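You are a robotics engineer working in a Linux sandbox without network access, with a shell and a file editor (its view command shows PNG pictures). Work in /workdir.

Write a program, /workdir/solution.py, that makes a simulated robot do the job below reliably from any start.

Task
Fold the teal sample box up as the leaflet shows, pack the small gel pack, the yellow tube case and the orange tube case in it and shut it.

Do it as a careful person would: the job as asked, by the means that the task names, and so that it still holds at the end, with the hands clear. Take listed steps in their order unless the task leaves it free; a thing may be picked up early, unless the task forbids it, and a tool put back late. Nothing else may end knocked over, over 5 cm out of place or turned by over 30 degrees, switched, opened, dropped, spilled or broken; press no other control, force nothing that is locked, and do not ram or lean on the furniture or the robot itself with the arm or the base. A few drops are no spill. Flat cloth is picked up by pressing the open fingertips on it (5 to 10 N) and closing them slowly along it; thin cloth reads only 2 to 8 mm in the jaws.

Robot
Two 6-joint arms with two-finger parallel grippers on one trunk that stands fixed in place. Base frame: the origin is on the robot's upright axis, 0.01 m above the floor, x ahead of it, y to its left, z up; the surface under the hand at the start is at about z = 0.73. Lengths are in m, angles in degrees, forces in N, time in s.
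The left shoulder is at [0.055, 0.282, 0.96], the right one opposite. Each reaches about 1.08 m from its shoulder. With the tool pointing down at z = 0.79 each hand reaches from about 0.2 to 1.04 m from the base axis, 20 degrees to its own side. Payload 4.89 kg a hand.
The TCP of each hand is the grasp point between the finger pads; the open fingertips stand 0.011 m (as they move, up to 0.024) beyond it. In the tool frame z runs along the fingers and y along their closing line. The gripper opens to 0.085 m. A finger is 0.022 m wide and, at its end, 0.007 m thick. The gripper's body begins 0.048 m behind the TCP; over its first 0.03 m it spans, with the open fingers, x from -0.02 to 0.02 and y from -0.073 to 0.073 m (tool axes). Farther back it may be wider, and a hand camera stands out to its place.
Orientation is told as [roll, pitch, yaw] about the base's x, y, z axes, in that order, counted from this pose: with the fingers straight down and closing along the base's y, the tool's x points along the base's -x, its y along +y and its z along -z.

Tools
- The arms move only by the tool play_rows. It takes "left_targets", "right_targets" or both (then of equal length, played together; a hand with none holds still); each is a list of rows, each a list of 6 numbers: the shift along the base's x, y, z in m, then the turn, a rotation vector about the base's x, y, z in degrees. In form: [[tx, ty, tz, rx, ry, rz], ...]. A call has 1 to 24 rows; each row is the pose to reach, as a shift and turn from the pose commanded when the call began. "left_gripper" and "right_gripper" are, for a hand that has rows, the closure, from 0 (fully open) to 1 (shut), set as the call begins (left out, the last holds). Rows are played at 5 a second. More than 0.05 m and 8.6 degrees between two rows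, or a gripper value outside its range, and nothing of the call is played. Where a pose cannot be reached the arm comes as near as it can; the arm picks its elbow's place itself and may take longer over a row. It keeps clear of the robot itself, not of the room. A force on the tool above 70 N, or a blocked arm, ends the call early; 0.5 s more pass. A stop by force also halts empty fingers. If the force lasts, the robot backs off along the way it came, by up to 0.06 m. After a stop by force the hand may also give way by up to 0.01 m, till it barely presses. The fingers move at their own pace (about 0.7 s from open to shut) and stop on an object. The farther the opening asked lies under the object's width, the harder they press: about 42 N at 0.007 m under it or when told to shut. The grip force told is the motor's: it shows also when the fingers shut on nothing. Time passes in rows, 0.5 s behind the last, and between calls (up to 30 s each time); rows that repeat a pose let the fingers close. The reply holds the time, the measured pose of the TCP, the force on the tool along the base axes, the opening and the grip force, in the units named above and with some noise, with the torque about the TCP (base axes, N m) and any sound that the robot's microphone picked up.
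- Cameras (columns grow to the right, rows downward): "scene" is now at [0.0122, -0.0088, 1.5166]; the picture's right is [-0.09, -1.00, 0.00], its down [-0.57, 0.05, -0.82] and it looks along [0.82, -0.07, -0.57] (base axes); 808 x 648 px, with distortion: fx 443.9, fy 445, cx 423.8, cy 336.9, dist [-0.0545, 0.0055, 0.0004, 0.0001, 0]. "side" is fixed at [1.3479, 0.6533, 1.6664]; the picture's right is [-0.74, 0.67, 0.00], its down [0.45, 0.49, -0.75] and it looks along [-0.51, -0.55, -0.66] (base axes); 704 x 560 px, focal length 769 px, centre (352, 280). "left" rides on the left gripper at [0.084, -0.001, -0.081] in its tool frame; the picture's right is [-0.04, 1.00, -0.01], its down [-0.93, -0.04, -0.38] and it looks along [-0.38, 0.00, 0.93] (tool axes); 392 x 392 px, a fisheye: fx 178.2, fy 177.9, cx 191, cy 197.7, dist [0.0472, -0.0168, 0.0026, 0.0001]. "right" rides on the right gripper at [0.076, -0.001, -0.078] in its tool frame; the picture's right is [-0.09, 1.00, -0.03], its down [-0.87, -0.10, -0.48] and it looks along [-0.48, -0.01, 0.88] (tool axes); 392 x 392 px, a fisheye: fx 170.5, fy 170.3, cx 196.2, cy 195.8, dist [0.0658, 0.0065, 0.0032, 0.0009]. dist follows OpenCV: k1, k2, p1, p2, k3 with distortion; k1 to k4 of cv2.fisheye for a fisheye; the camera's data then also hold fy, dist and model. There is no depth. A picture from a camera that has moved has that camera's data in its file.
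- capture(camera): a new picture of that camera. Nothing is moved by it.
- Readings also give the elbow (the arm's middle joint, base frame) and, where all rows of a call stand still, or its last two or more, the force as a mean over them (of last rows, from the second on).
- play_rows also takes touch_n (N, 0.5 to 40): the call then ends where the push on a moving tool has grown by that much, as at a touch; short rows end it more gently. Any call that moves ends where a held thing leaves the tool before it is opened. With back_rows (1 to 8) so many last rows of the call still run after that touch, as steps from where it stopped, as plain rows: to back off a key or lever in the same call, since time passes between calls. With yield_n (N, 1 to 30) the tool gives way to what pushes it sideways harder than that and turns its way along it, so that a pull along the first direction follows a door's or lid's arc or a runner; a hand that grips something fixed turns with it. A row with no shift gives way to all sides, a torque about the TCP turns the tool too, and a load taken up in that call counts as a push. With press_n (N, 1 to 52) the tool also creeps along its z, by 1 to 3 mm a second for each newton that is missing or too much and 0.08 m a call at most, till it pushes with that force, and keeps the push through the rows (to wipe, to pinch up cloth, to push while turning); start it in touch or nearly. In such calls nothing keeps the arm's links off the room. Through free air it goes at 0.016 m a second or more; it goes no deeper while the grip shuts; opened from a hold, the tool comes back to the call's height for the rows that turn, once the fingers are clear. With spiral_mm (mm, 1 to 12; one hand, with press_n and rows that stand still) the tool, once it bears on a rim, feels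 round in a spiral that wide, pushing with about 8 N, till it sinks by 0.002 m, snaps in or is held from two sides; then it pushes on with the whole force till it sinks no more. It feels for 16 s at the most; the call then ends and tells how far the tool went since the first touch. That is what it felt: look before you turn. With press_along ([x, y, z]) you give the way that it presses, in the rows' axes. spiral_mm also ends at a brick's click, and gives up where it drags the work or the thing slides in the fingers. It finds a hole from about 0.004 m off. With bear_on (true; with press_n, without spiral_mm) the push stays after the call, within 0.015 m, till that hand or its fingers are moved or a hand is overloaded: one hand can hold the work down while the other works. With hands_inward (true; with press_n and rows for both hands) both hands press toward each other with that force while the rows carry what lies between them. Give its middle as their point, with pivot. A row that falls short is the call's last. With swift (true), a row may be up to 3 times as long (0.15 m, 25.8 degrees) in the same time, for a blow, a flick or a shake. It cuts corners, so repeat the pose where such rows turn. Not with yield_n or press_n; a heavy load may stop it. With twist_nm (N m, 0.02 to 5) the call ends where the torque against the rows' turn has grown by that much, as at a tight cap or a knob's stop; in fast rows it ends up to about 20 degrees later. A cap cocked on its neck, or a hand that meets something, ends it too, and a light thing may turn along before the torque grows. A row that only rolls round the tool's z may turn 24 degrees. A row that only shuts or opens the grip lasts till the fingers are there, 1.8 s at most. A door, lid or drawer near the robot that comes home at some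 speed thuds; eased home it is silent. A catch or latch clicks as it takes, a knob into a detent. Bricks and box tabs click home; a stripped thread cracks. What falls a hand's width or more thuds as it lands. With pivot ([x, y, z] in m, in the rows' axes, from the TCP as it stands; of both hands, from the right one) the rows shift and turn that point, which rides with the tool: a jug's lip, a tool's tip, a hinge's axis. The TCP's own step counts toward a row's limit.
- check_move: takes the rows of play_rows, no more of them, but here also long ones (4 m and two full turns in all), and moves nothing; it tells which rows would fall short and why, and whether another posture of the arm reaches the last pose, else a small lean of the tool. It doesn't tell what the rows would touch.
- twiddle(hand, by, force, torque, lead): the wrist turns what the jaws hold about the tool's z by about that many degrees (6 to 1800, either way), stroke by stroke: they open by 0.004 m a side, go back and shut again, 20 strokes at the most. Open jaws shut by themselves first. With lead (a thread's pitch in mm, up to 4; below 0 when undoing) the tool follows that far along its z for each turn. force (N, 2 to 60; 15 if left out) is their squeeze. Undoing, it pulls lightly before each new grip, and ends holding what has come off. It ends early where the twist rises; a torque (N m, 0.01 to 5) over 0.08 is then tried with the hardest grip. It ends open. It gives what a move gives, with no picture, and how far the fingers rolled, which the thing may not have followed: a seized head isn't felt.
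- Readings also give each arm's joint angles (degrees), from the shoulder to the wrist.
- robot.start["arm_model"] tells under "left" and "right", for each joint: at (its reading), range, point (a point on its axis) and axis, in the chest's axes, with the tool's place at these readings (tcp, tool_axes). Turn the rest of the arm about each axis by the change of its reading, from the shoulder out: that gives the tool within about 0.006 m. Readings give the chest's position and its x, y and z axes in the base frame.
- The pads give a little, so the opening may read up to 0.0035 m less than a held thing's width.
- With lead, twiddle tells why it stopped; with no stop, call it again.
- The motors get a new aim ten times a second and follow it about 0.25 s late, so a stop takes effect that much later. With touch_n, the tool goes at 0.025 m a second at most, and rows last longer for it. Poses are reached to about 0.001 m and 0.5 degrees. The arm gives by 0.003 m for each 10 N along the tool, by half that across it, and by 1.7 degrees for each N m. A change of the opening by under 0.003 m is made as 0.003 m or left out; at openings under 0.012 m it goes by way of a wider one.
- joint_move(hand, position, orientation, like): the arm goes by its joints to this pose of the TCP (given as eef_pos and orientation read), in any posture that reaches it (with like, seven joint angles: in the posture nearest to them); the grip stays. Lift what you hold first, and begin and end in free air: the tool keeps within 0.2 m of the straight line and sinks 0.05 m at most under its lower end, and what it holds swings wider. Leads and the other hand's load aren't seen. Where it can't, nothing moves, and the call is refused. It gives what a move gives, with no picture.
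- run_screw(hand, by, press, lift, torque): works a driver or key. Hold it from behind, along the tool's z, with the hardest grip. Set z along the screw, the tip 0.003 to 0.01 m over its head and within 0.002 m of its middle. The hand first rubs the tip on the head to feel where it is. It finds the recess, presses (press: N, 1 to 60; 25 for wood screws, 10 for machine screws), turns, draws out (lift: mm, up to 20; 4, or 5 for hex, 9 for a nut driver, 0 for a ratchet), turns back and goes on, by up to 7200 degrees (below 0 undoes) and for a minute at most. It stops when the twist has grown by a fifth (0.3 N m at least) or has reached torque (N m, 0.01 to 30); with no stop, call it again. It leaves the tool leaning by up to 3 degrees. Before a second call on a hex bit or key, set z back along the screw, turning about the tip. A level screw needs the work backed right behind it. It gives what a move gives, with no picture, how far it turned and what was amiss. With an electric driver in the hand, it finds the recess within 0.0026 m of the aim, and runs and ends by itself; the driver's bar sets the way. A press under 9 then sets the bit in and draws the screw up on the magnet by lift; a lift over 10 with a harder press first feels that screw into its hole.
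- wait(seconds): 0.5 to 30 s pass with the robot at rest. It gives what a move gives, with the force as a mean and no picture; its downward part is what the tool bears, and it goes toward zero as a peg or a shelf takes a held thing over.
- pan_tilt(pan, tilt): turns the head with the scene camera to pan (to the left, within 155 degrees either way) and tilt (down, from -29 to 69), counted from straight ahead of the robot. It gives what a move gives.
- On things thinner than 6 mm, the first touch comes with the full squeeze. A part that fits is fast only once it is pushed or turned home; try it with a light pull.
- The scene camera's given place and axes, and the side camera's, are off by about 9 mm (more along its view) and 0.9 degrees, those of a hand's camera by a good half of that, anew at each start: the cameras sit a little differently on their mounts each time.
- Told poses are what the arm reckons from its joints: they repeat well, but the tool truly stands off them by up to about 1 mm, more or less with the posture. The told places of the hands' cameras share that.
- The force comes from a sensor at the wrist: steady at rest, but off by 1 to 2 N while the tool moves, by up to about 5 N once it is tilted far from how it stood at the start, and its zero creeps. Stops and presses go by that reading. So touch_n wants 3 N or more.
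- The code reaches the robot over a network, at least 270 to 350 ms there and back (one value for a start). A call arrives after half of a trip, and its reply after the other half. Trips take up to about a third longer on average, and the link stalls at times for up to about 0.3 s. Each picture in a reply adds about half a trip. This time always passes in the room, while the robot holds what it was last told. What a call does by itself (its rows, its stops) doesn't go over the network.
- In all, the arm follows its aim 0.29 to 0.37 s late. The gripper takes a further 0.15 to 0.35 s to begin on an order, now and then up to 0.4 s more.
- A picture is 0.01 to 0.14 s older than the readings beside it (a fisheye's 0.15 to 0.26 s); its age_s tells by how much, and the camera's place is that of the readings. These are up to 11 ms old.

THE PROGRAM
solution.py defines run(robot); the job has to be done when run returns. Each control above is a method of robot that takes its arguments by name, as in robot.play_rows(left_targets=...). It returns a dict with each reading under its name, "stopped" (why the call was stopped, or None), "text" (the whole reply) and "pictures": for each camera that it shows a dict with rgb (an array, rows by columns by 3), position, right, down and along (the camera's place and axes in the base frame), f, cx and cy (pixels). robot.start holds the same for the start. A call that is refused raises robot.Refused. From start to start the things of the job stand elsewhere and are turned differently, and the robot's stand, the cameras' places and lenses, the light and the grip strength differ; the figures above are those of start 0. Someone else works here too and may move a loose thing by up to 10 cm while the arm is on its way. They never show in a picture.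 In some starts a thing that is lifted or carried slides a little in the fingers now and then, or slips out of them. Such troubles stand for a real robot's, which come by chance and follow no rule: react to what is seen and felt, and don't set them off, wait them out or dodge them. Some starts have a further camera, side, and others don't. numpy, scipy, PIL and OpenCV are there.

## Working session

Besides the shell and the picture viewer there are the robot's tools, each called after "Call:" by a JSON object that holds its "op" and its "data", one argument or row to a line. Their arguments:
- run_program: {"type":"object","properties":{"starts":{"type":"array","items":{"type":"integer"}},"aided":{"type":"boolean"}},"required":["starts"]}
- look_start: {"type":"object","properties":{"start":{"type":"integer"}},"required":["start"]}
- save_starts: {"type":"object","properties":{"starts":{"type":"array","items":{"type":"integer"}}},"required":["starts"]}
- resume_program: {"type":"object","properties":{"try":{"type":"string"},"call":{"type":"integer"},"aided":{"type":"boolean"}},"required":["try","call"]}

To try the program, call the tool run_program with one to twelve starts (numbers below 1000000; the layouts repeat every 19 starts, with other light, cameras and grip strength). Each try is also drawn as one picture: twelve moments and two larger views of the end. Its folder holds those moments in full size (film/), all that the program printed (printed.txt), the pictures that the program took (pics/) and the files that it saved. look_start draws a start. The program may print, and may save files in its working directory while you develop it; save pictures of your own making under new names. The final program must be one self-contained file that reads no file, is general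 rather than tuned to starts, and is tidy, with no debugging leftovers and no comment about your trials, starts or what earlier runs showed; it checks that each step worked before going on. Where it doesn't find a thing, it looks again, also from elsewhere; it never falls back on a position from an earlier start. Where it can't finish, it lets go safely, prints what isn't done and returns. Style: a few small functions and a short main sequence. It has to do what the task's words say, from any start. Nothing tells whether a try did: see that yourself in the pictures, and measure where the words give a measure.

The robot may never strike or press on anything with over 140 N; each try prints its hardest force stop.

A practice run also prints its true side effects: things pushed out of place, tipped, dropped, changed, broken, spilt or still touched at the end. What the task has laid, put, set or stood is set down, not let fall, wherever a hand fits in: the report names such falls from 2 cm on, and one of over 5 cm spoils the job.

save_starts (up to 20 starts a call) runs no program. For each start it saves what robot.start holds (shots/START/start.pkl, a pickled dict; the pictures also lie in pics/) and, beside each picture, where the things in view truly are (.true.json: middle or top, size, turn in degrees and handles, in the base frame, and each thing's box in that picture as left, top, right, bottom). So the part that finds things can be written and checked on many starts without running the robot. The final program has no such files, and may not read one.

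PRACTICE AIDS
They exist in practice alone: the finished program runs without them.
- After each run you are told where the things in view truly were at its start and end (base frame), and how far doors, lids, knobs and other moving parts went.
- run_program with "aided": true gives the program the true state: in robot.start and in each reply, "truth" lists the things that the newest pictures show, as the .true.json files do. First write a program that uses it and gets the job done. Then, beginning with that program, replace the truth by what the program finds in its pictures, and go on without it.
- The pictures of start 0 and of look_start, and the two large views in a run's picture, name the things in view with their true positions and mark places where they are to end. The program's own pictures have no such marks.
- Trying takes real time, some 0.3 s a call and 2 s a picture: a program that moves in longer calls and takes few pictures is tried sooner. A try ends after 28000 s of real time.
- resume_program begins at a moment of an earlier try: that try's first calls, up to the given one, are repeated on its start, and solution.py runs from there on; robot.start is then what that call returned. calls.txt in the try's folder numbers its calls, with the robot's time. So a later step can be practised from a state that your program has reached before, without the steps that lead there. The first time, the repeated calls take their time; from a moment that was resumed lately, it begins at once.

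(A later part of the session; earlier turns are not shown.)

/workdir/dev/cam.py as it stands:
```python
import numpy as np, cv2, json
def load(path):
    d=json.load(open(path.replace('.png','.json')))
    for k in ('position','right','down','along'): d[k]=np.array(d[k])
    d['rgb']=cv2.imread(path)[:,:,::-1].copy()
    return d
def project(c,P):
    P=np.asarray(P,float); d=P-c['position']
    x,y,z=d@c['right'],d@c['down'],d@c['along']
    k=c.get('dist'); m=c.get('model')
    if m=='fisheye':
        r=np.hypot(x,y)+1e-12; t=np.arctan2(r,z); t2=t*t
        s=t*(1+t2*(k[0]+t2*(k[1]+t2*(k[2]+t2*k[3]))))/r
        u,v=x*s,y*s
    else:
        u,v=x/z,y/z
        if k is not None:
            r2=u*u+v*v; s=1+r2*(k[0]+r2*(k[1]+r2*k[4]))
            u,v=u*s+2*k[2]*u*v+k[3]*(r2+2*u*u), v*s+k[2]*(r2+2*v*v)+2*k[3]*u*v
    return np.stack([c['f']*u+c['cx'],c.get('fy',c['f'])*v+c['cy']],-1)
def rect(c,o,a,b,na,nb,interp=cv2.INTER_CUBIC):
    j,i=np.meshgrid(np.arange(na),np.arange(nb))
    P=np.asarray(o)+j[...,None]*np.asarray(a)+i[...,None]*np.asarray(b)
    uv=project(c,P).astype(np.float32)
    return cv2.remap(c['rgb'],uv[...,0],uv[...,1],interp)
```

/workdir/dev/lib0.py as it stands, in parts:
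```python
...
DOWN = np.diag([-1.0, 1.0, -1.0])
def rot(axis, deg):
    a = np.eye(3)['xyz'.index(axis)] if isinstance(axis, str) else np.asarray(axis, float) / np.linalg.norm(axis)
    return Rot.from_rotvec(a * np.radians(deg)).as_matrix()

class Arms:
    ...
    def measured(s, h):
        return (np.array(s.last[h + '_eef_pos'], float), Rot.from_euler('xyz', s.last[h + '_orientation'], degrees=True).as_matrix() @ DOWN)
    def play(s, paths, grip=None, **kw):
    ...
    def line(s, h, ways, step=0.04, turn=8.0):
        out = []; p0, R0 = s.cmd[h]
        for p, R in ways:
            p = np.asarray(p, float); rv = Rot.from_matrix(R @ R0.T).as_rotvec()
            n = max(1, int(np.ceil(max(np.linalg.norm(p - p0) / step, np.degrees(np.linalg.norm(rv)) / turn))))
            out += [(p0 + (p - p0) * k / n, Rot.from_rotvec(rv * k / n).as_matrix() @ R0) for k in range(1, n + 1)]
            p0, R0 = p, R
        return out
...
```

Call:
{"op": "run_program", "data": {
  "starts": [0],
  "aided": true
}}

```text
start 0: the program ran to its end; ended at 31 s after 24 calls; force stops 0; side effects: none; picture: runs/003_start0/film.png
truly, at the start (base frame, m): teal sample box middle [0.756, 0.013, 0.732], turned -100.0 degrees; small gel pack middle [0.74, 0.238, 0.739]; teal sample box inside top [0.757, 0.012, 0.733], turned -100.0 degrees; yellow tube case middle [0.891, -0.203, 0.741], turned -7.0 degrees; orange tube case middle [0.666, -0.204, 0.741], turned -158.0 degrees; teal sample box left front ear middle [0.691, 0.14, 0.732], turned to -0.0 degrees (shut 90.0, open 0.0); teal sample box left side middle [0.776, 0.125, 0.732], turned to 0.0 degrees (shut 90.0, open 0.0); teal sample box wall top middle [0.647, 0.032, 0.732], turned to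 -0.0 degrees (shut 90.0, open 0.0); teal sample box inner wall middle [0.622, 0.037, 0.732], turned to 0.0 degrees (shut 90.0, open 0.0); teal sample box front wall middle [0.673, 0.028, 0.732], turned to -0.0 degrees (shut 90.0, open 0.0); teal sample box left back ear middle [0.858, 0.11, 0.732], turned to 0.0 degrees (shut 90.0, open 0.0); teal sample box back wall middle [0.838, -0.003, 0.732], turned to -0.0 degrees (shut 90.0, open 0.0); teal sample box right front ear middle [0.65, -0.084, 0.732], turned to -0.0 degrees (shut 90.0, open 0.0); teal sample box left lid wing middle [0.937, 0.085, 0.732], turned to 0.0 degrees (shut 90.0, open 0.0); teal sample box right side middle [0.735, -0.1, 0.732], turned to 0.0 degrees (shut 90.0, open 0.0); teal lab t-shirt middle [0.96, 0.484, 0.776], its own corners (two of the hem, then the upper outer ends) [[1.002, 0.582, 0.732], [0.984, 0.551, 0.732], [0.921, 0.582, 0.761], [0.934, 0.58, 0.734]], the middle of its top edge [0.938, 0.426, 0.809], 12% lying open
truly, at the end (base frame, m): teal sample box middle [0.756, 0.013, 0.732], turned -100.0 degrees; small gel pack middle [0.74, 0.238, 0.739]; teal sample box inside top [0.757, 0.012, 0.733], turned -100.0 degrees; yellow tube case middle [0.891, -0.203, 0.741], turned -7.0 degrees; orange tube case middle [0.666, -0.204, 0.741], turned -158.0 degrees; sample box leaflet middle [1.167, -0.071, 0.863], turned -95.0 degrees; teal sample box lid flap middle [0.989, -0.03, 0.732], turned to 0.0 degrees (shut 90.0, open 0.0); teal sample box right lid wing middle [0.9, -0.119, 0.732], turned to 0.0 degrees (shut 90.0, open 0.0); teal sample box lid middle [0.916, -0.017, 0.732], turned to -0.0 degrees (shut 90.0, open 0.0); teal sample box left front ear middle [0.691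, 0.14, 0.732], turned to -0.0 degrees (shut 90.0, open 0.0); teal sample box right back ear middle [0.817, -0.115, 0.732], turned to 0.0 degrees (shut 90.0, open 0.0); teal sample box left lid wing middle [0.937, 0.085, 0.732], turned to 0.0 degrees (shut 90.0, open 0.0); teal sample box back wall middle [0.838, -0.003, 0.732], turned to -0.0 degrees (shut 90.0, open 0.0); teal sample box left side middle [0.776, 0.125, 0.732], turned to 0.0 degrees (shut 90.0, open 0.0); teal lab t-shirt middle [0.96, 0.484, 0.776], its own corners (two of the hem, then the upper outer ends) [[1.002, 0.582, 0.732], [0.984, 0.551, 0.732], [0.921, 0.582, 0.761], [0.934, 0.58, 0.734]], the middle of its top edge [0.938, 0.426, 0.809], 12% lying open
truly, parts that move: teal sample box left front ear turns from 90 (shut) to 0 (open) degrees: -0 at the start, -0 to -0 on the way, -0 at the end; teal sample box left side turns from 90 (shut) to 0 (open) degrees: 0 at the start, 0 to 0 on the way, 0 at the end; teal sample box wall top turns from 90 (shut) to 0 (open) degrees: -0 at the start, -0 to -0 on the way, -0 at the end; teal sample box inner wall turns from 90 (shut) to 0 (open) degrees: 0 at the start, 0 to 0 on the way, 0 at the end; teal sample box front wall turns from 90 (shut) to 0 (open) degrees: -0 at the start, -0 to -0 on the way, -0 at the end; teal sample box left back ear turns from 90 (shut) to 0 (open) degrees: 0 at the start, 0 to 0 on the way, 0 at the end; teal sample box back wall turns from 90 (shut) to 0 (open) degrees: -0 at the start, -0 to -0 on the way, -0 at the end; teal sample box right front ear turns from 90 (shut) to 0 (open) degrees: -0 at the start, -0 to -0 on the way, -0 at the end
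STOP None ['right hand out of reach, approached as far as the arm can: row 3 (row 3: joint 3 at its end (1 is at the shoulder); short by 0.027 m and 0.0 degrees)']
STOP None ['right hand out of reach, approached as far as the arm can: row 2 (row 2: joint 3 at its end (1 is at the shoulder); short by 0.02 m and 2.0 degrees)']
STOP None ['right hand out of reach, approached as far as the arm can: row 2 (row 2: joint 3 at its end (1 is at the shoulder); short by 0.008 m and 0.0 degrees)']
STOP None ['right hand out of reach, approached as far as the arm can: row 1 (row 1: joint 3 at its end (1 is at the shoulder); short by 0.022 m and 1.0 degrees)']
STOP None ['right hand out of reach, approached as far as the arm can: row 2 (row 2: joint 3 at its end (1 is at the shoulder); short by 0.007 m and 0.0 degrees)']
STOP None ['right hand out of reach, approached as far as the arm can: row 1 (row 1: joint 3 at its end (1 is at the shoulder); short by 0.029 m and 0.0 degrees)']
```

```bash
cd /workdir; ls runs
```

```text
002_start0
003_start0
```

```bash
cd /workdir; cat > tmp/a.py <<'E'
import sys; sys.path.insert(0,'dev')
from cam import *
import glob
fs=sorted(glob.glob('runs/003_start0/pics/0*_right.png'))[6:]
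ims=[]
for f in fs:
    c=load(f)
    ex=np.array([-np.sin(np.radians(5)),-np.cos(np.radians(5)),0]); fw=np.array([np.cos(np.radians(5)),-np.sin(np.radians(5)),0])
    dn=-(fw*0.097+np.array([0,0,0.265])); dn/=np.linalg.norm(dn)
    o=np.array([1.167,-0.071,0.996])-ex*0.225-dn*0.01
    ims.append(rect(c,o,ex*0.0005,dn*0.0005,900,600)[:,:,::-1])
cv2.imwrite('tmp/a.png',np.vstack([np.hstack(ims[i::3]) for i in (0,1,2)]))
for f in fs: print(f,load(f)['position'])
E
python3 tmp/a.py
```

```text
runs/003_start0/pics/017_right.png [0.9343 0.0081 0.8841]
runs/003_start0/pics/019_right.png [9.383e-01 4.000e-04 8.806e-01]
runs/003_start0/pics/022_right.png [ 0.978  -0.183   0.8566]
runs/003_start0/pics/024_right.png [ 0.9911 -0.1206  0.8801]
runs/003_start0/pics/026_right.png [ 0.991  -0.119   0.8818]
runs/003_start0/pics/029_right.png [ 1.011  -0.1832  0.9463]
```

View /workdir/tmp/a.png

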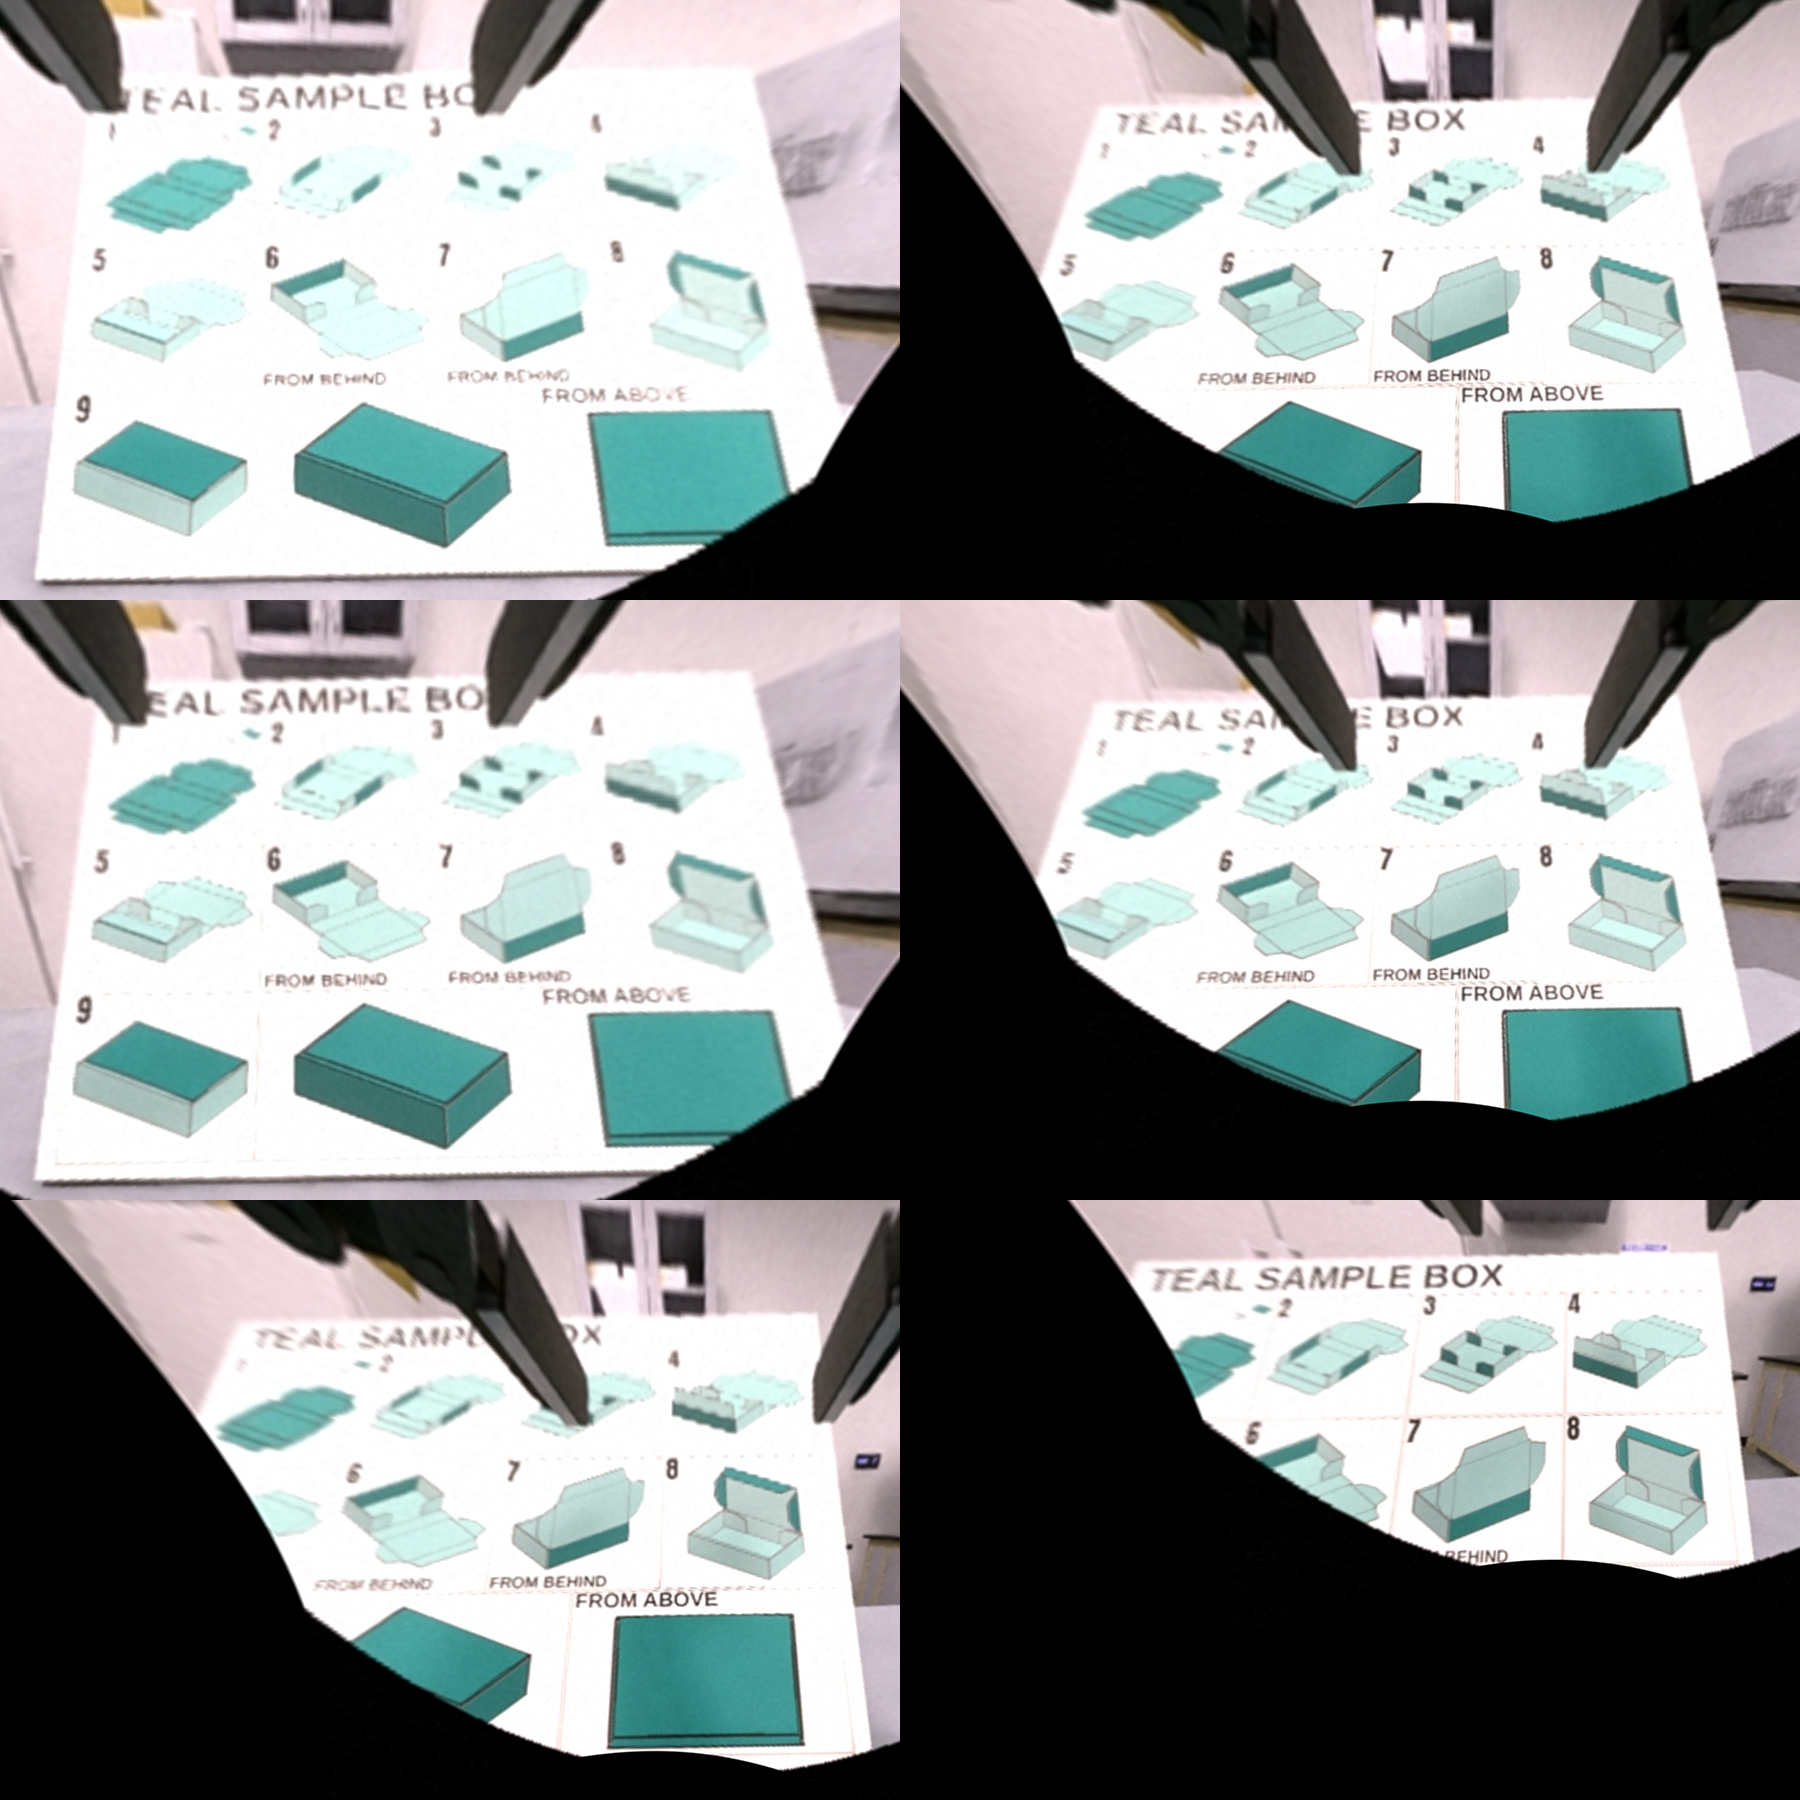

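```bash
cd /workdir; cat > tmp/a.py <<'E'
import sys; sys.path.insert(0,'dev')
from cam import *
import glob
# averaged part geometry in the box frame (u toward the lid, v to the left)
acc={}
for i in range(19):
    th={}
    for c in ['scene','side','left','right']:
        for t in json.load(open(f'shots/{i}/pics/000_{c}.true.json'))['things']: th[t['name']]=t
    b=th['teal sample box']; acc.setdefault(i,th)
def frame(th,yaw):
    a=np.radians(yaw); return np.array([[np.cos(a),np.sin(a),0],[-np.sin(a),np.cos(a),0],[0,0,1]])
yaws={i:th['teal sample box']['yaw']+90 for i,th in acc.items()}; cs={i:np.array(th['teal sample box']['centre']) for i,th in acc.items()}
for it in range(3):
    P={}
    for i,th in acc.items():
        for n,t in th.items():
            if n.startswith('teal sample box'):
                for k in ('centre','pivot','handles','top'):
                    if k in t: P.setdefault((n[16:],k),{})[i]=np.array(t[k]).reshape(-1)
    M={k:np.mean([frame(0,yaws[i])@(p-cs[i]) for i,p in v.items()],0) for k,v in P.items()}
    for i in acc:
        a=np.array([M[k] for k in P if i in P[k]]); b=np.array([P[k][i] for k in P if i in P[k]])
        A=a-a.mean(0);B=b-b.mean(0)
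        yaws[i]=np.degrees(np.arctan2((A[:,0]*B[:,1]-A[:,1]*B[:,0]).sum(),(A[:,:2]*B[:,:2]).sum())); cs[i]=b.mean(0)-frame(0,yaws[i]).T@a.mean(0)
for k in sorted(M): print(k,np.round(M[k]*1000,1),len(P[k]))
json.dump({i:[*cs[i],yaws[i]] for i in acc},open('dev/truebox.json','w'))
print(cs[0],yaws[0])
F=frame(0,yaws[0]); c0=cs[0]+[0,0,0.0015]
ims=[]
for f in ['runs/002_start0/pics/012_right.png','runs/002_start0/pics/002_right.png']+sorted(glob.glob('runs/003_start0/pics/0*_right.png'))[1:6]:
    c=load(f); s=0.0005
    im=rect(c,c0+F[0]*0.28+F[1]*0.16,-F[1]*s,-F[0]*s,640,920)[:,:,::-1].copy()
    for u in range(-160,281,20):
        for v in range(-160,161,20):
            cv2.circle(im,(int((160-v)*2),int((280-u)*2)),2 if u%100==0 and v%100==0 else 1,(0,0,255),-1)
    ims.append(im)
cv2.imwrite('tmp/a.png',np.vstack([np.hstack([ims[0],ims[3],ims[2]]),np.hstack(ims[4:7])]))
E
python3 tmp/a.py
```

```text
('', 'centre') [-0.  0.  0.] 19
('back wall', 'centre') [84.2  0.2 -0. ] 15
('back wall', 'pivot') [61.6  0.1 -0. ] 15
('front wall', 'centre') [-84.1  -0.    0. ] 16
('front wall', 'pivot') [-61.7   0.1   0. ] 16
('inner wall', 'centre') [-135.6   -0.3    0. ] 17
('inner wall', 'handles') [-149.7   -0.2    0. ] 17
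('inner wall', 'pivot') [-113.3   -0.2    0. ] 17
('inside', 'top') [ 1.7 -0.1  1.4] 19
('left back ear', 'centre') [ 83.6 113.9  -0. ] 17
('left back ear', 'handles') [102.7 104.9  -0. ] 17
('left back ear', 'pivot') [ 57.9 114.7  -0. ] 17
('left front ear', 'centre') [-86.8 113.8   0. ] 18
('left front ear', 'handles') [-109.2  104.6    0. ] 18
('left front ear', 'pivot') [-58.4 114.6   0. ] 18
('left lid wing', 'centre') [165.8 103.8  -0. ] 11
('left lid wing', 'handles') [176.1 116.3  -0. ] 11
('left lid wing', 'pivot') [163.4  87.2  -0. ] 11
('left side', 'centre') [-1.000e-01  1.141e+02  0.000e+00] 19
('left side', 'pivot') [-0.1 91.5  0. ] 19
('lid', 'centre') [163.5   0.   -0. ] 6
('lid', 'pivot') [106.7   0.2  -0. ] 6
('lid flap', 'centre') [238.3   0.7  -0. ] 1
('lid flap', 'handles') [248.5   0.6  -0. ] 1
('lid flap', 'pivot') [219.8   0.5  -0. ] 1
('right back ear', 'centre') [  83.8 -113.9   -0. ] 15
('right back ear', 'handles') [ 102.9 -109.7   -0. ] 15
('right back ear', 'pivot') [  58.4 -114.7   -0. ] 15
('right front ear', 'centre') [ -86.6 -114.2    0. ] 17
('right front ear', 'handles') [-108.9 -110.     0. ] 17
('right front ear', 'pivot') [ -57.8 -114.9    0. ] 17
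('right lid wing', 'centre') [ 166.  -103.5   -0. ] 8
('right lid wing', 'handles') [ 176.5 -115.8   -0. ] 8
('right lid wing', 'pivot') [163.5 -86.9  -0. ] 8
('right side', 'centre') [   0.3 -114.3    0. ] 18
('right side', 'pivot') [  0.3 -91.4   0. ] 18
('wall top', 'centre') [-110.3   -0.2    0. ] 16
('wall top', 'pivot') [-1.064e+02 -1.000e-01  0.000e+00] 16
[0.75550493 0.01264313 0.73198611] -10.4103771928286
```

View /workdir/tmp/a.png

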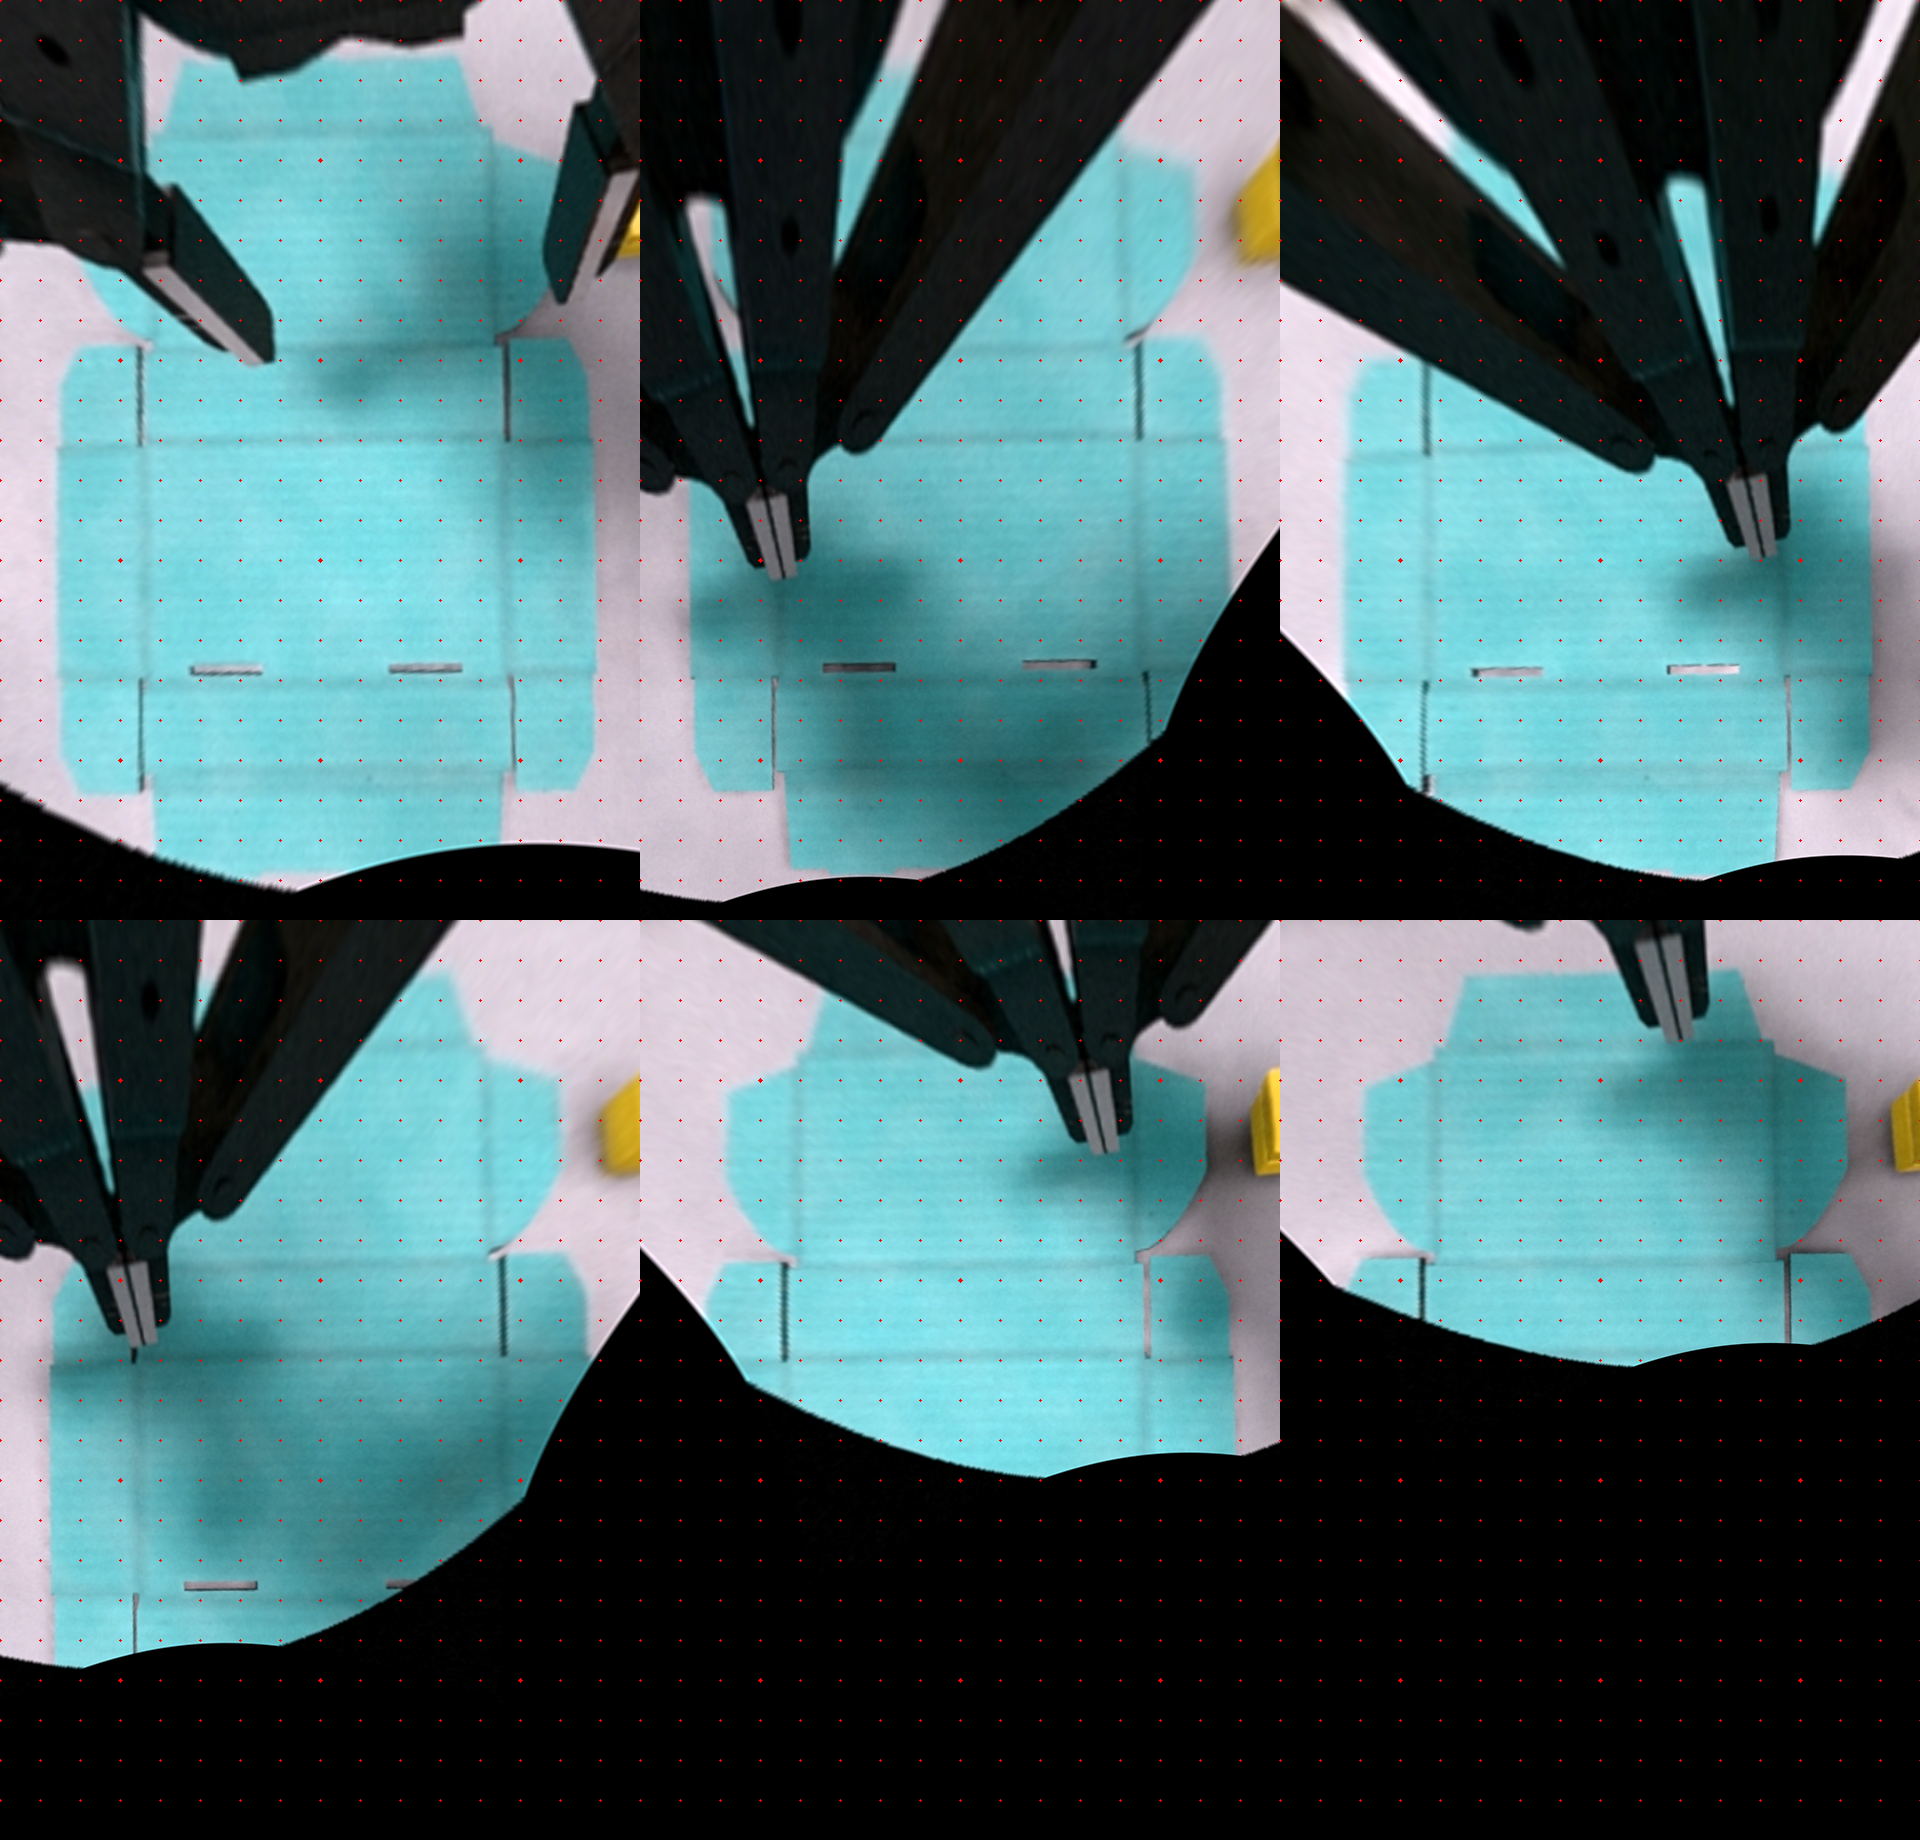

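```bash
cd /workdir; cat > dev/lib1.py <<'E'
LOG = open('log.txt', 'w')
def log(*a):
    print(*a, file=LOG, flush=True)
SHORT = {'left side':'LS','right side':'RS','left front ear':'LFE','right front ear':'RFE','left back ear':'LBE','right back ear':'RBE','front wall':'FW','wall top':'WT','inner wall':'IW','back wall':'BW','lid':'LID','left lid wing':'LW','right lid wing':'RW','lid flap':'FL'}
PIV = {'left side':(0,91.5),'right side':(0,-91.5),'front wall':(-61.5,0),'back wall':(61.5,0)}
TIP = 0.024
class Dev(Arms):
    def __init__(s, robot):
        Arms.__init__(s, robot); s.frame()
    def things(s):
        return {t['name']: t for t in s.last.get('truth', [])}
    def frame(s):
        th = s.things(); b = th['teal sample box']
        s.o = np.array(b['centre']); s.o[2] -= 0.0015
        s.F = rot('z', b['yaw'] + 90)
    def pose(s, tip, R):
        R = s.F @ R
        return s.o + s.F @ np.asarray(tip, float) / 1000 - R[:, 2] * TIP, R
    def tip(s, h):
        p, R = s.measured(h)
        return s.F.T @ (p + R[:, 2] * TIP - s.o) * 1000
    def ctip(s, h):
        p, R = s.cmd[h]
        return s.F.T @ (p + R[:, 2] * TIP - s.o) * 1000
    def mv(s, h, ways, step=40, grip=None, note='', hold=0, **kw):
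        path = s.line(h, [s.pose(t, R) for t, R in ways], step / 1000)
        s.play({h: path + path[-1:] * hold}, None if grip is None else {h: grip}, **kw)
        s.show(note or h)
    def show(s, note=''):
        th = s.things(); r = s.last
        b = th.get('teal sample box')
        bs = '' if not b else 'box%s y%.0f t%.0f' % (np.round(s.F.T @ (b['centre'] - s.o) * 1000).astype(int).tolist(), b['yaw'] + 90, b['tilt'])
        log('%5.1f %-8s' % (r['time_s'], note), *['%s%s F%s' % (h[0].upper(), np.round(s.tip(h), 1).tolist(), np.round(s.F.T @ r[h + '_ft_force'], 1).tolist()) for h in ('left', 'right')], bs,
            ' '.join('%s%.0f' % (v, th['teal sample box ' + k]['now']) for k, v in SHORT.items() if 'teal sample box ' + k in th and abs(th['teal sample box ' + k]['now']) > .5), r['stopped'] or '',
            *[l for l in r['text'].splitlines() if 'sound' in l or 'click' in l or 'heard' in l])
    def snap(s, *cams):
        for c in cams:
            r = s.r.capture(camera=c)
        s.last = dict(s.last, truth=r.get('truth', []))
    def wait(s, t):
        s.last = s.r.wait(seconds=t); s.show('wait')
E
cat dev/lib0.py dev/lib1.py > solution.py; cat >> solution.py <<'E'
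def run(robot):
    A = Dev(robot)
    RL = rot('x', -30) @ rot('z', -90) @ DOWN
    RR = rot('z', 90) @ DOWN
    A.mv('left', [([0, 60, 30], RL)], grip=1)
    A.mv('left', [([0, 60, 0], RL)], touch_n=5); log(A.last['text'])
    A.mv('left', [(A.tip('left') - [0, 0, 1.5], RL)], hold=2)
    A.mv('right', [([0, -146, 20], RR)], grip=1)
    A.mv('right', [([0, -146, -5], RR)], touch_n=3)
    z = A.tip('right')[2]
    for dz in (0, 0.4, 0.8):
        A.mv('right', [([0, -146, z + dz], RR)], hold=2)
    z += 0.8
    A.mv('right', [([0, -130, z], RR)], touch_n=3, step=1)
    t = A.tip('right')
    A.mv('right', [(t, RR)], hold=2)
    A.mv('right', [(t + [0, 45 * (1 - np.cos(a)), 45 * np.sin(a)], RR) for a in np.radians(np.arange(0, 31, 3))], press_n=5, press_along=list(A.F[:, 1])); log(A.last['text'])
    A.cmd['right'] = A.measured('right')
    A.snap('scene', 'side')
    A.show()
    for ang in (60, 90, 120, 140):
        R2 = rot('x', 20) @ RR
        def at(a, r=32, gap=0):
            a = np.radians(a)
            c = np.array([0, -91.5 - r * np.cos(a) - (1.5 + gap) * np.sin(a), 1.5 + r * np.sin(a) - (1.5 + gap) * np.cos(a)])
            return c + R2[:, 0] * 11, R2
        A.mv('right', [at(a) for a in range(30, ang + 1, 10)], hold=2, note='to%d' % ang)
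        A.mv('right', [at(a) for a in range(ang, 29, -10)], hold=2, note='back')
        A.wait(5)
    A.wait(30)
    A.snap('scene', 'side'); A.show()
E
```

```text
(no output)
```

Call:
{"op": "run_program", "data": {
  "starts": [3],
  "aided": true
}}

```text
start 3: the program ran to its end; ended at 106 s after 28 calls; force stops 0; side effects: sb box is still touched; picture: runs/004_start3/film.png
truly, at the start (base frame, m): teal sample box middle [0.61, 0.046, 0.735], turned -85.0 degrees; small gel pack middle [0.611, 0.216, 0.743]; teal sample box inside top [0.612, 0.046, 0.737], turned -85.0 degrees; yellow tube case middle [0.584, -0.238, 0.743], turned 179.0 degrees; orange tube case middle [0.695, -0.205, 0.743], turned -179.0 degrees; teal sample box left front ear middle [0.514, 0.152, 0.735], turned to -0.0 degrees (shut 90.0, open 0.0); teal sample box left side middle [0.6, 0.159, 0.735], turned to 0.0 degrees (shut 90.0, open 0.0); teal sample box left back ear middle [0.684, 0.166, 0.735], turned to 0.0 degrees (shut 90.0, open 0.0); teal sample box front wall middle [0.526, 0.039, 0.735], turned to -0.0 degrees (shut 90.0, open 0.0); teal sample box wall top middle [0.5, 0.036, 0.735], turned to -0.0 degrees (shut 90.0, open 0.0); teal sample box inner wall middle [0.475, 0.034, 0.735], turned to 0.0 degrees (shut 90.0, open 0.0); teal sample box back wall middle [0.694, 0.053, 0.735], turned to -0.0 degrees (shut 90.0, open 0.0); teal sample box left lid wing middle [0.766, 0.163, 0.735], turned to 0.0 degrees (shut 90.0, open 0.0); teal sample box right front ear middle [0.533, -0.075, 0.735], turned to -0.0 degrees (shut 90.0, open 0.0); teal sample box right back ear middle [0.703, -0.061, 0.735], turned to 0.0 degrees (shut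 90.0, open 0.0); teal sample box lid middle [0.773, 0.059, 0.735], turned to -0.0 degrees (shut 90.0, open 0.0)
truly, at the end (base frame, m): teal sample box middle [0.61, 0.046, 0.735], turned -85.0 degrees; small gel pack middle [0.611, 0.216, 0.743]; teal sample box inside top [0.612, 0.046, 0.737], turned -85.0 degrees; yellow tube case middle [0.584, -0.238, 0.743], turned 179.0 degrees; orange tube case middle [0.695, -0.205, 0.743], turned -179.0 degrees; teal sample box right side middle [0.62, -0.068, 0.735], turned to -0.0 degrees (shut 90.0, open 0.0); teal sample box left side middle [0.6, 0.159, 0.735], turned to 0.0 degrees (shut 90.0, open 0.0); teal sample box right back ear middle [0.703, -0.061, 0.735], turned to 0.1 degrees (shut 90.0, open 0.0); teal sample box right front ear middle [0.533, -0.075, 0.735], turned to 0.1 degrees (shut 90.0, open 0.0); teal sample box left back ear middle [0.684, 0.166, 0.735], turned to 0.0 degrees (shut 90.0, open 0.0); teal sample box left front ear middle [0.514, 0.152, 0.735], turned to -0.0 degrees (shut 90.0, open 0.0); teal sample box back wall middle [0.694, 0.053, 0.735], turned to -0.0 degrees (shut 90.0, open 0.0); teal sample box front wall middle [0.526, 0.039, 0.735], turned to -0.0 degrees (shut 90.0, open 0.0); teal sample box wall top middle [0.5, 0.036, 0.735], turned to -0.0 degrees (shut 90.0, open 0.0); teal sample box inner wall middle [0.475, 0.034, 0.735], turned to 0.0 degrees (shut 90.0, open 0.0); teal sample box left lid wing middle [0.767, 0.163, 0.735], turned to 0.0 degrees (shut 90.0, open 0.0)
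truly, parts that move: teal sample box left front ear turns from 90 (shut) to 0 (open) degrees: -0 at the start, -0 to -0 on the way, -0 at the end; teal sample box left side turns from 90 (shut) to 0 (open) degrees: 0 at the start, 0 to 0 on the way, 0 at the end; teal sample box left back ear turns from 90 (shut) to 0 (open) degrees: 0 at the start, 0 to 0 on the way, 0 at the end; teal sample box front wall turns from 90 (shut) to 0 (open) degrees: -0 at the start, -0 to -0 on the way, -0 at the end; teal sample box wall top turns from 90 (shut) to 0 (open) degrees: -0 at the start, -0 to -0 on the way, -0 at the end; teal sample box inner wall turns from 90 (shut) to 0 (open) degrees: 0 at the start, 0 to 0 on the way, 0 at the end; teal sample box back wall turns from 90 (shut) to 0 (open) degrees: -0 at the start, -0 to -0 on the way, -0 at the end; teal sample box left lid wing turns from 90 (shut) to 0 (open) degrees: 0 at the start, 0 to 0 on the way, 0 at the end
STOP stopped in row 1 (left hand): the force on the tool changed by as much as was asked; the commanded pose now lies on the row's line, as far along as the tool got []
STOP stopped in row 1 (right hand): the force on the tool changed by as much as was asked; the commanded pose now lies on the row's line, as far along as the tool got []
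```

```bash
cd /workdir; d=$(ls -d runs/* | tail -1); ls $d; cat $d/log.txt
```

```text
calls.txt
film
film.png
log.txt
pics
printed.txt
solution.py
  3.4 left     L[-0.0, 59.7, 30.1] F[0.6, 0.4, 1.5] R[46.8, -421.8, 254.8] F[-0.2, 0.5, 0.0] box[0, 0, 1] y5 t0  
  5.5 left     L[0.3, 59.9, 8.7] F[1.0, 0.5, 2.2] R[46.8, -421.8, 254.7] F[0.1, -0.1, 0.0] box[0, 0, 1] y5 t0  stopped in row 1 (left hand): the force on the tool changed by as much as was asked; the commanded pose now lies on the row's line, as far along as the tool got
time_s: 5.5
left_eef_pos: [0.604, 0.1177, 0.7629]
left_orientation: [-0.1, -30.2, -84.9]
left_ft_force: [1.0, 0.6, 2.2]
left_moment: [0.08, 0.06, -0.05]
left_width: 0.0
left_grasp_force: 13.7
left_joint angles: [5.0, 36.4, 0.0, 113.7, 155.9, 60.3, -78.4]
left_elbow: [0.311, 0.391, 1.302]
right_eef_pos: [0.6934, -0.3701, 1.0122]
right_orientation: [0.0, 0.0, 0.0]
right_ft_force: [0.1, -0.1, 0.0]
right_moment: [0.03, 0.0, 0.0]
right_width: 0.0852
right_grasp_force: 0.0
right_joint angles: [-7.7, 19.8, 0.0, 85.9, 105.6, 90.0, -7.7]
right_elbow: [0.2031, -0.4319, 1.3598]
left joints allow a turn about the tool's z of: [90.0, -250.0]
chest position: [0.0, 0.0, 0.96]
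chest axes: [[1.0, 0.0, 0.0], [0.0, 1.0, 0.0], [0.0, 0.0, 1.0]]
head pan, tilt: [-2.6, 50.2]
stopped in row 1 (left hand): the force on the tool changed by as much as was asked; the commanded pose now lies on the row's line, as far along as the tool got
  7.0 left     L[0.1, 59.7, 8.5] F[1.0, -0.2, 4.6] R[46.7, -421.8, 254.7] F[0.0, 0.2, 0.1] box[0, 0, 1] y5 t0  
 10.3 right    L[0.2, 59.8, 8.5] F[0.7, -1.0, 4.6] R[0.3, -146.1, 19.2] F[-0.3, 0.2, 0.1] box[0, 0, 1] y5 t0  
 12.2 right    L[0.1, 60.0, 8.6] F[1.2, -0.1, 2.5] R[-0.0, -146.5, 2.8] F[0.2, -0.1, 1.1] box[0, 0, 1] y5 t0  stopped in row 1 (right hand): the force on the tool changed by as much as was asked; the commanded pose now lies on the row's line, as far along as the tool got
 13.7 right    L[0.2, 59.9, 8.6] F[1.1, 0.4, 1.9] R[0.1, -145.4, 3.2] F[-0.2, 0.2, 0.6] box[0, 0, 1] y5 t0  
 15.2 right    L[0.2, 59.9, 8.6] F[0.8, 0.0, 1.8] R[0.0, -145.5, 3.2] F[-0.2, -0.1, 0.6] box[0, 0, 1] y5 t0  
 16.7 right    L[0.2, 59.9, 8.6] F[1.3, -0.0, 1.8] R[0.0, -145.5, 3.2] F[-0.1, -0.2, 0.5] box[0, 0, 1] y5 t0  
 20.9 right    L[0.2, 59.9, 8.6] F[1.1, 0.5, 2.1] R[0.3, -130.0, 3.3] F[-0.2, -0.2, 0.3] box[0, 0, 1] y5 t0  
 22.4 right    L[0.2, 59.9, 8.6] F[1.1, -0.1, 1.9] R[0.3, -130.1, 3.3] F[-0.2, -0.2, 0.1] box[0, 0, 1] y5 t0  
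 25.5 right    L[0.2, 59.9, 8.6] F[1.0, -0.1, 2.0] R[0.4, -108.2, 26.1] F[-0.3, 0.3, 0.0] box[0, 0, 1] y5 t0  
time_s: 25.5
left_eef_pos: [0.6039, 0.1175, 0.7629]
left_orientation: [0.0, -29.7, -84.9]
left_ft_force: [1.0, 0.0, 2.0]
left_moment: [0.11, 0.09, -0.07]
left_width: 0.0
left_grasp_force: 13.2
left_joint angles: [5.2, 36.3, 0.0, 113.6, 155.8, 60.8, -78.3]
left_elbow: [0.3101, 0.3899, 1.302]
right_eef_pos: [0.6199, -0.0616, 0.7836]
right_orientation: [0.1, 0.3, 95.0]
right_ft_force: [-0.3, 0.3, 0.0]
right_moment: [-0.01, -0.07, -0.02]
right_width: 0.0
right_grasp_force: 18.8
right_joint angles: [21.1, 38.5, 0.0, 94.3, 132.6, 90.2, -73.9]
right_elbow: [0.3049, -0.318, 1.292]
right joints allow a turn about the tool's z of: [250.0, -100.0]
chest position: [0.0, 0.0, 0.96]
chest axes: [[1.0, 0.0, 0.0], [0.0, 1.0, 0.0], [0.0, 0.0, 1.0]]
head pan, tilt: [-2.6, 50.2]
 25.5          L[0.2, 59.9, 8.6] F[1.0, -0.1, 2.0] R[0.4, -108.2, 26.1] F[-0.3, 0.3, 0.0] box[0, 0, 1] y5 t0  
 28.9 to60     L[0.1, 60.0, 8.6] F[0.6, 0.2, 2.1] R[0.5, -119.7, 24.4] F[-0.6, -0.3, 0.5] box[0, 0, 1] y5 t0  
 31.0 back     L[0.2, 59.9, 8.6] F[1.0, 0.7, 1.4] R[-0.1, -130.8, 12.4] F[-0.3, 0.1, 0.7] box[0, 0, 1] y5 t0  
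 36.9 wait     L[0.2, 59.9, 8.6] F[1.3, 0.8, 2.1] R[-0.1, -130.8, 12.4] F[-0.1, 0.0, 0.8] box[0, 0, 1] y5 t0  
 39.5 to90     L[0.2, 59.9, 8.6] F[0.7, 0.3, 2.1] R[-0.3, -103.6, 29.5] F[-0.8, -0.6, 0.6] box[0, 0, 1] y5 t0  
 42.3 back     L[0.2, 59.9, 8.6] F[0.8, 0.5, 1.9] R[-0.0, -130.0, 11.9] F[0.0, 0.0, 0.8] box[0, 0, 1] y5 t0  
 48.1 wait     L[0.2, 59.9, 8.6] F[1.0, 0.6, 2.3] R[-0.0, -130.0, 11.9] F[0.0, 0.1, 0.8] box[0, 0, 1] y5 t0  
 51.4 to120    L[0.2, 59.9, 8.6] F[0.9, 0.3, 1.8] R[-0.4, -86.9, 25.8] F[-0.4, -0.4, 0.7] box[0, 0, 1] y5 t0  
 54.7 back     L[0.2, 59.9, 8.6] F[0.8, 0.3, 2.3] R[-0.4, -130.6, 12.1] F[-0.3, 0.2, 0.9] box[0, 0, 1] y5 t0  
 60.5 wait     L[0.2, 59.9, 8.6] F[1.0, 0.4, 1.7] R[-0.4, -130.6, 12.1] F[-0.1, 0.1, 0.8] box[0, 0, 1] y5 t0  
 64.2 to140    L[0.2, 59.9, 8.6] F[0.9, 0.1, 2.0] R[-0.0, -79.3, 19.4] F[-0.9, -0.1, 0.5] box[0, 0, 1] y5 t0  
 68.0 back     L[0.1, 59.9, 8.6] F[1.1, 0.4, 1.7] R[0.2, -130.3, 11.9] F[-0.4, 0.3, 1.0] box[0, 0, 1] y5 t0  
 73.8 wait     L[0.1, 59.9, 8.6] F[0.8, 0.4, 1.8] R[0.2, -130.3, 12.0] F[-0.5, 0.4, 1.3] box[0, 0, 1] y5 t0  
104.6 wait     L[0.2, 59.9, 8.6] F[0.7, 0.5, 1.9] R[0.2, -130.3, 12.0] F[-0.5, 0.5, 1.2] box[0, 0, 1] y5 t0  
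104.6          L[0.2, 59.9, 8.6] F[0.7, 0.5, 1.9] R[0.2, -130.3, 12.0] F[-0.5, 0.5, 1.2] box[0, 0, 1] y5 t0  
```

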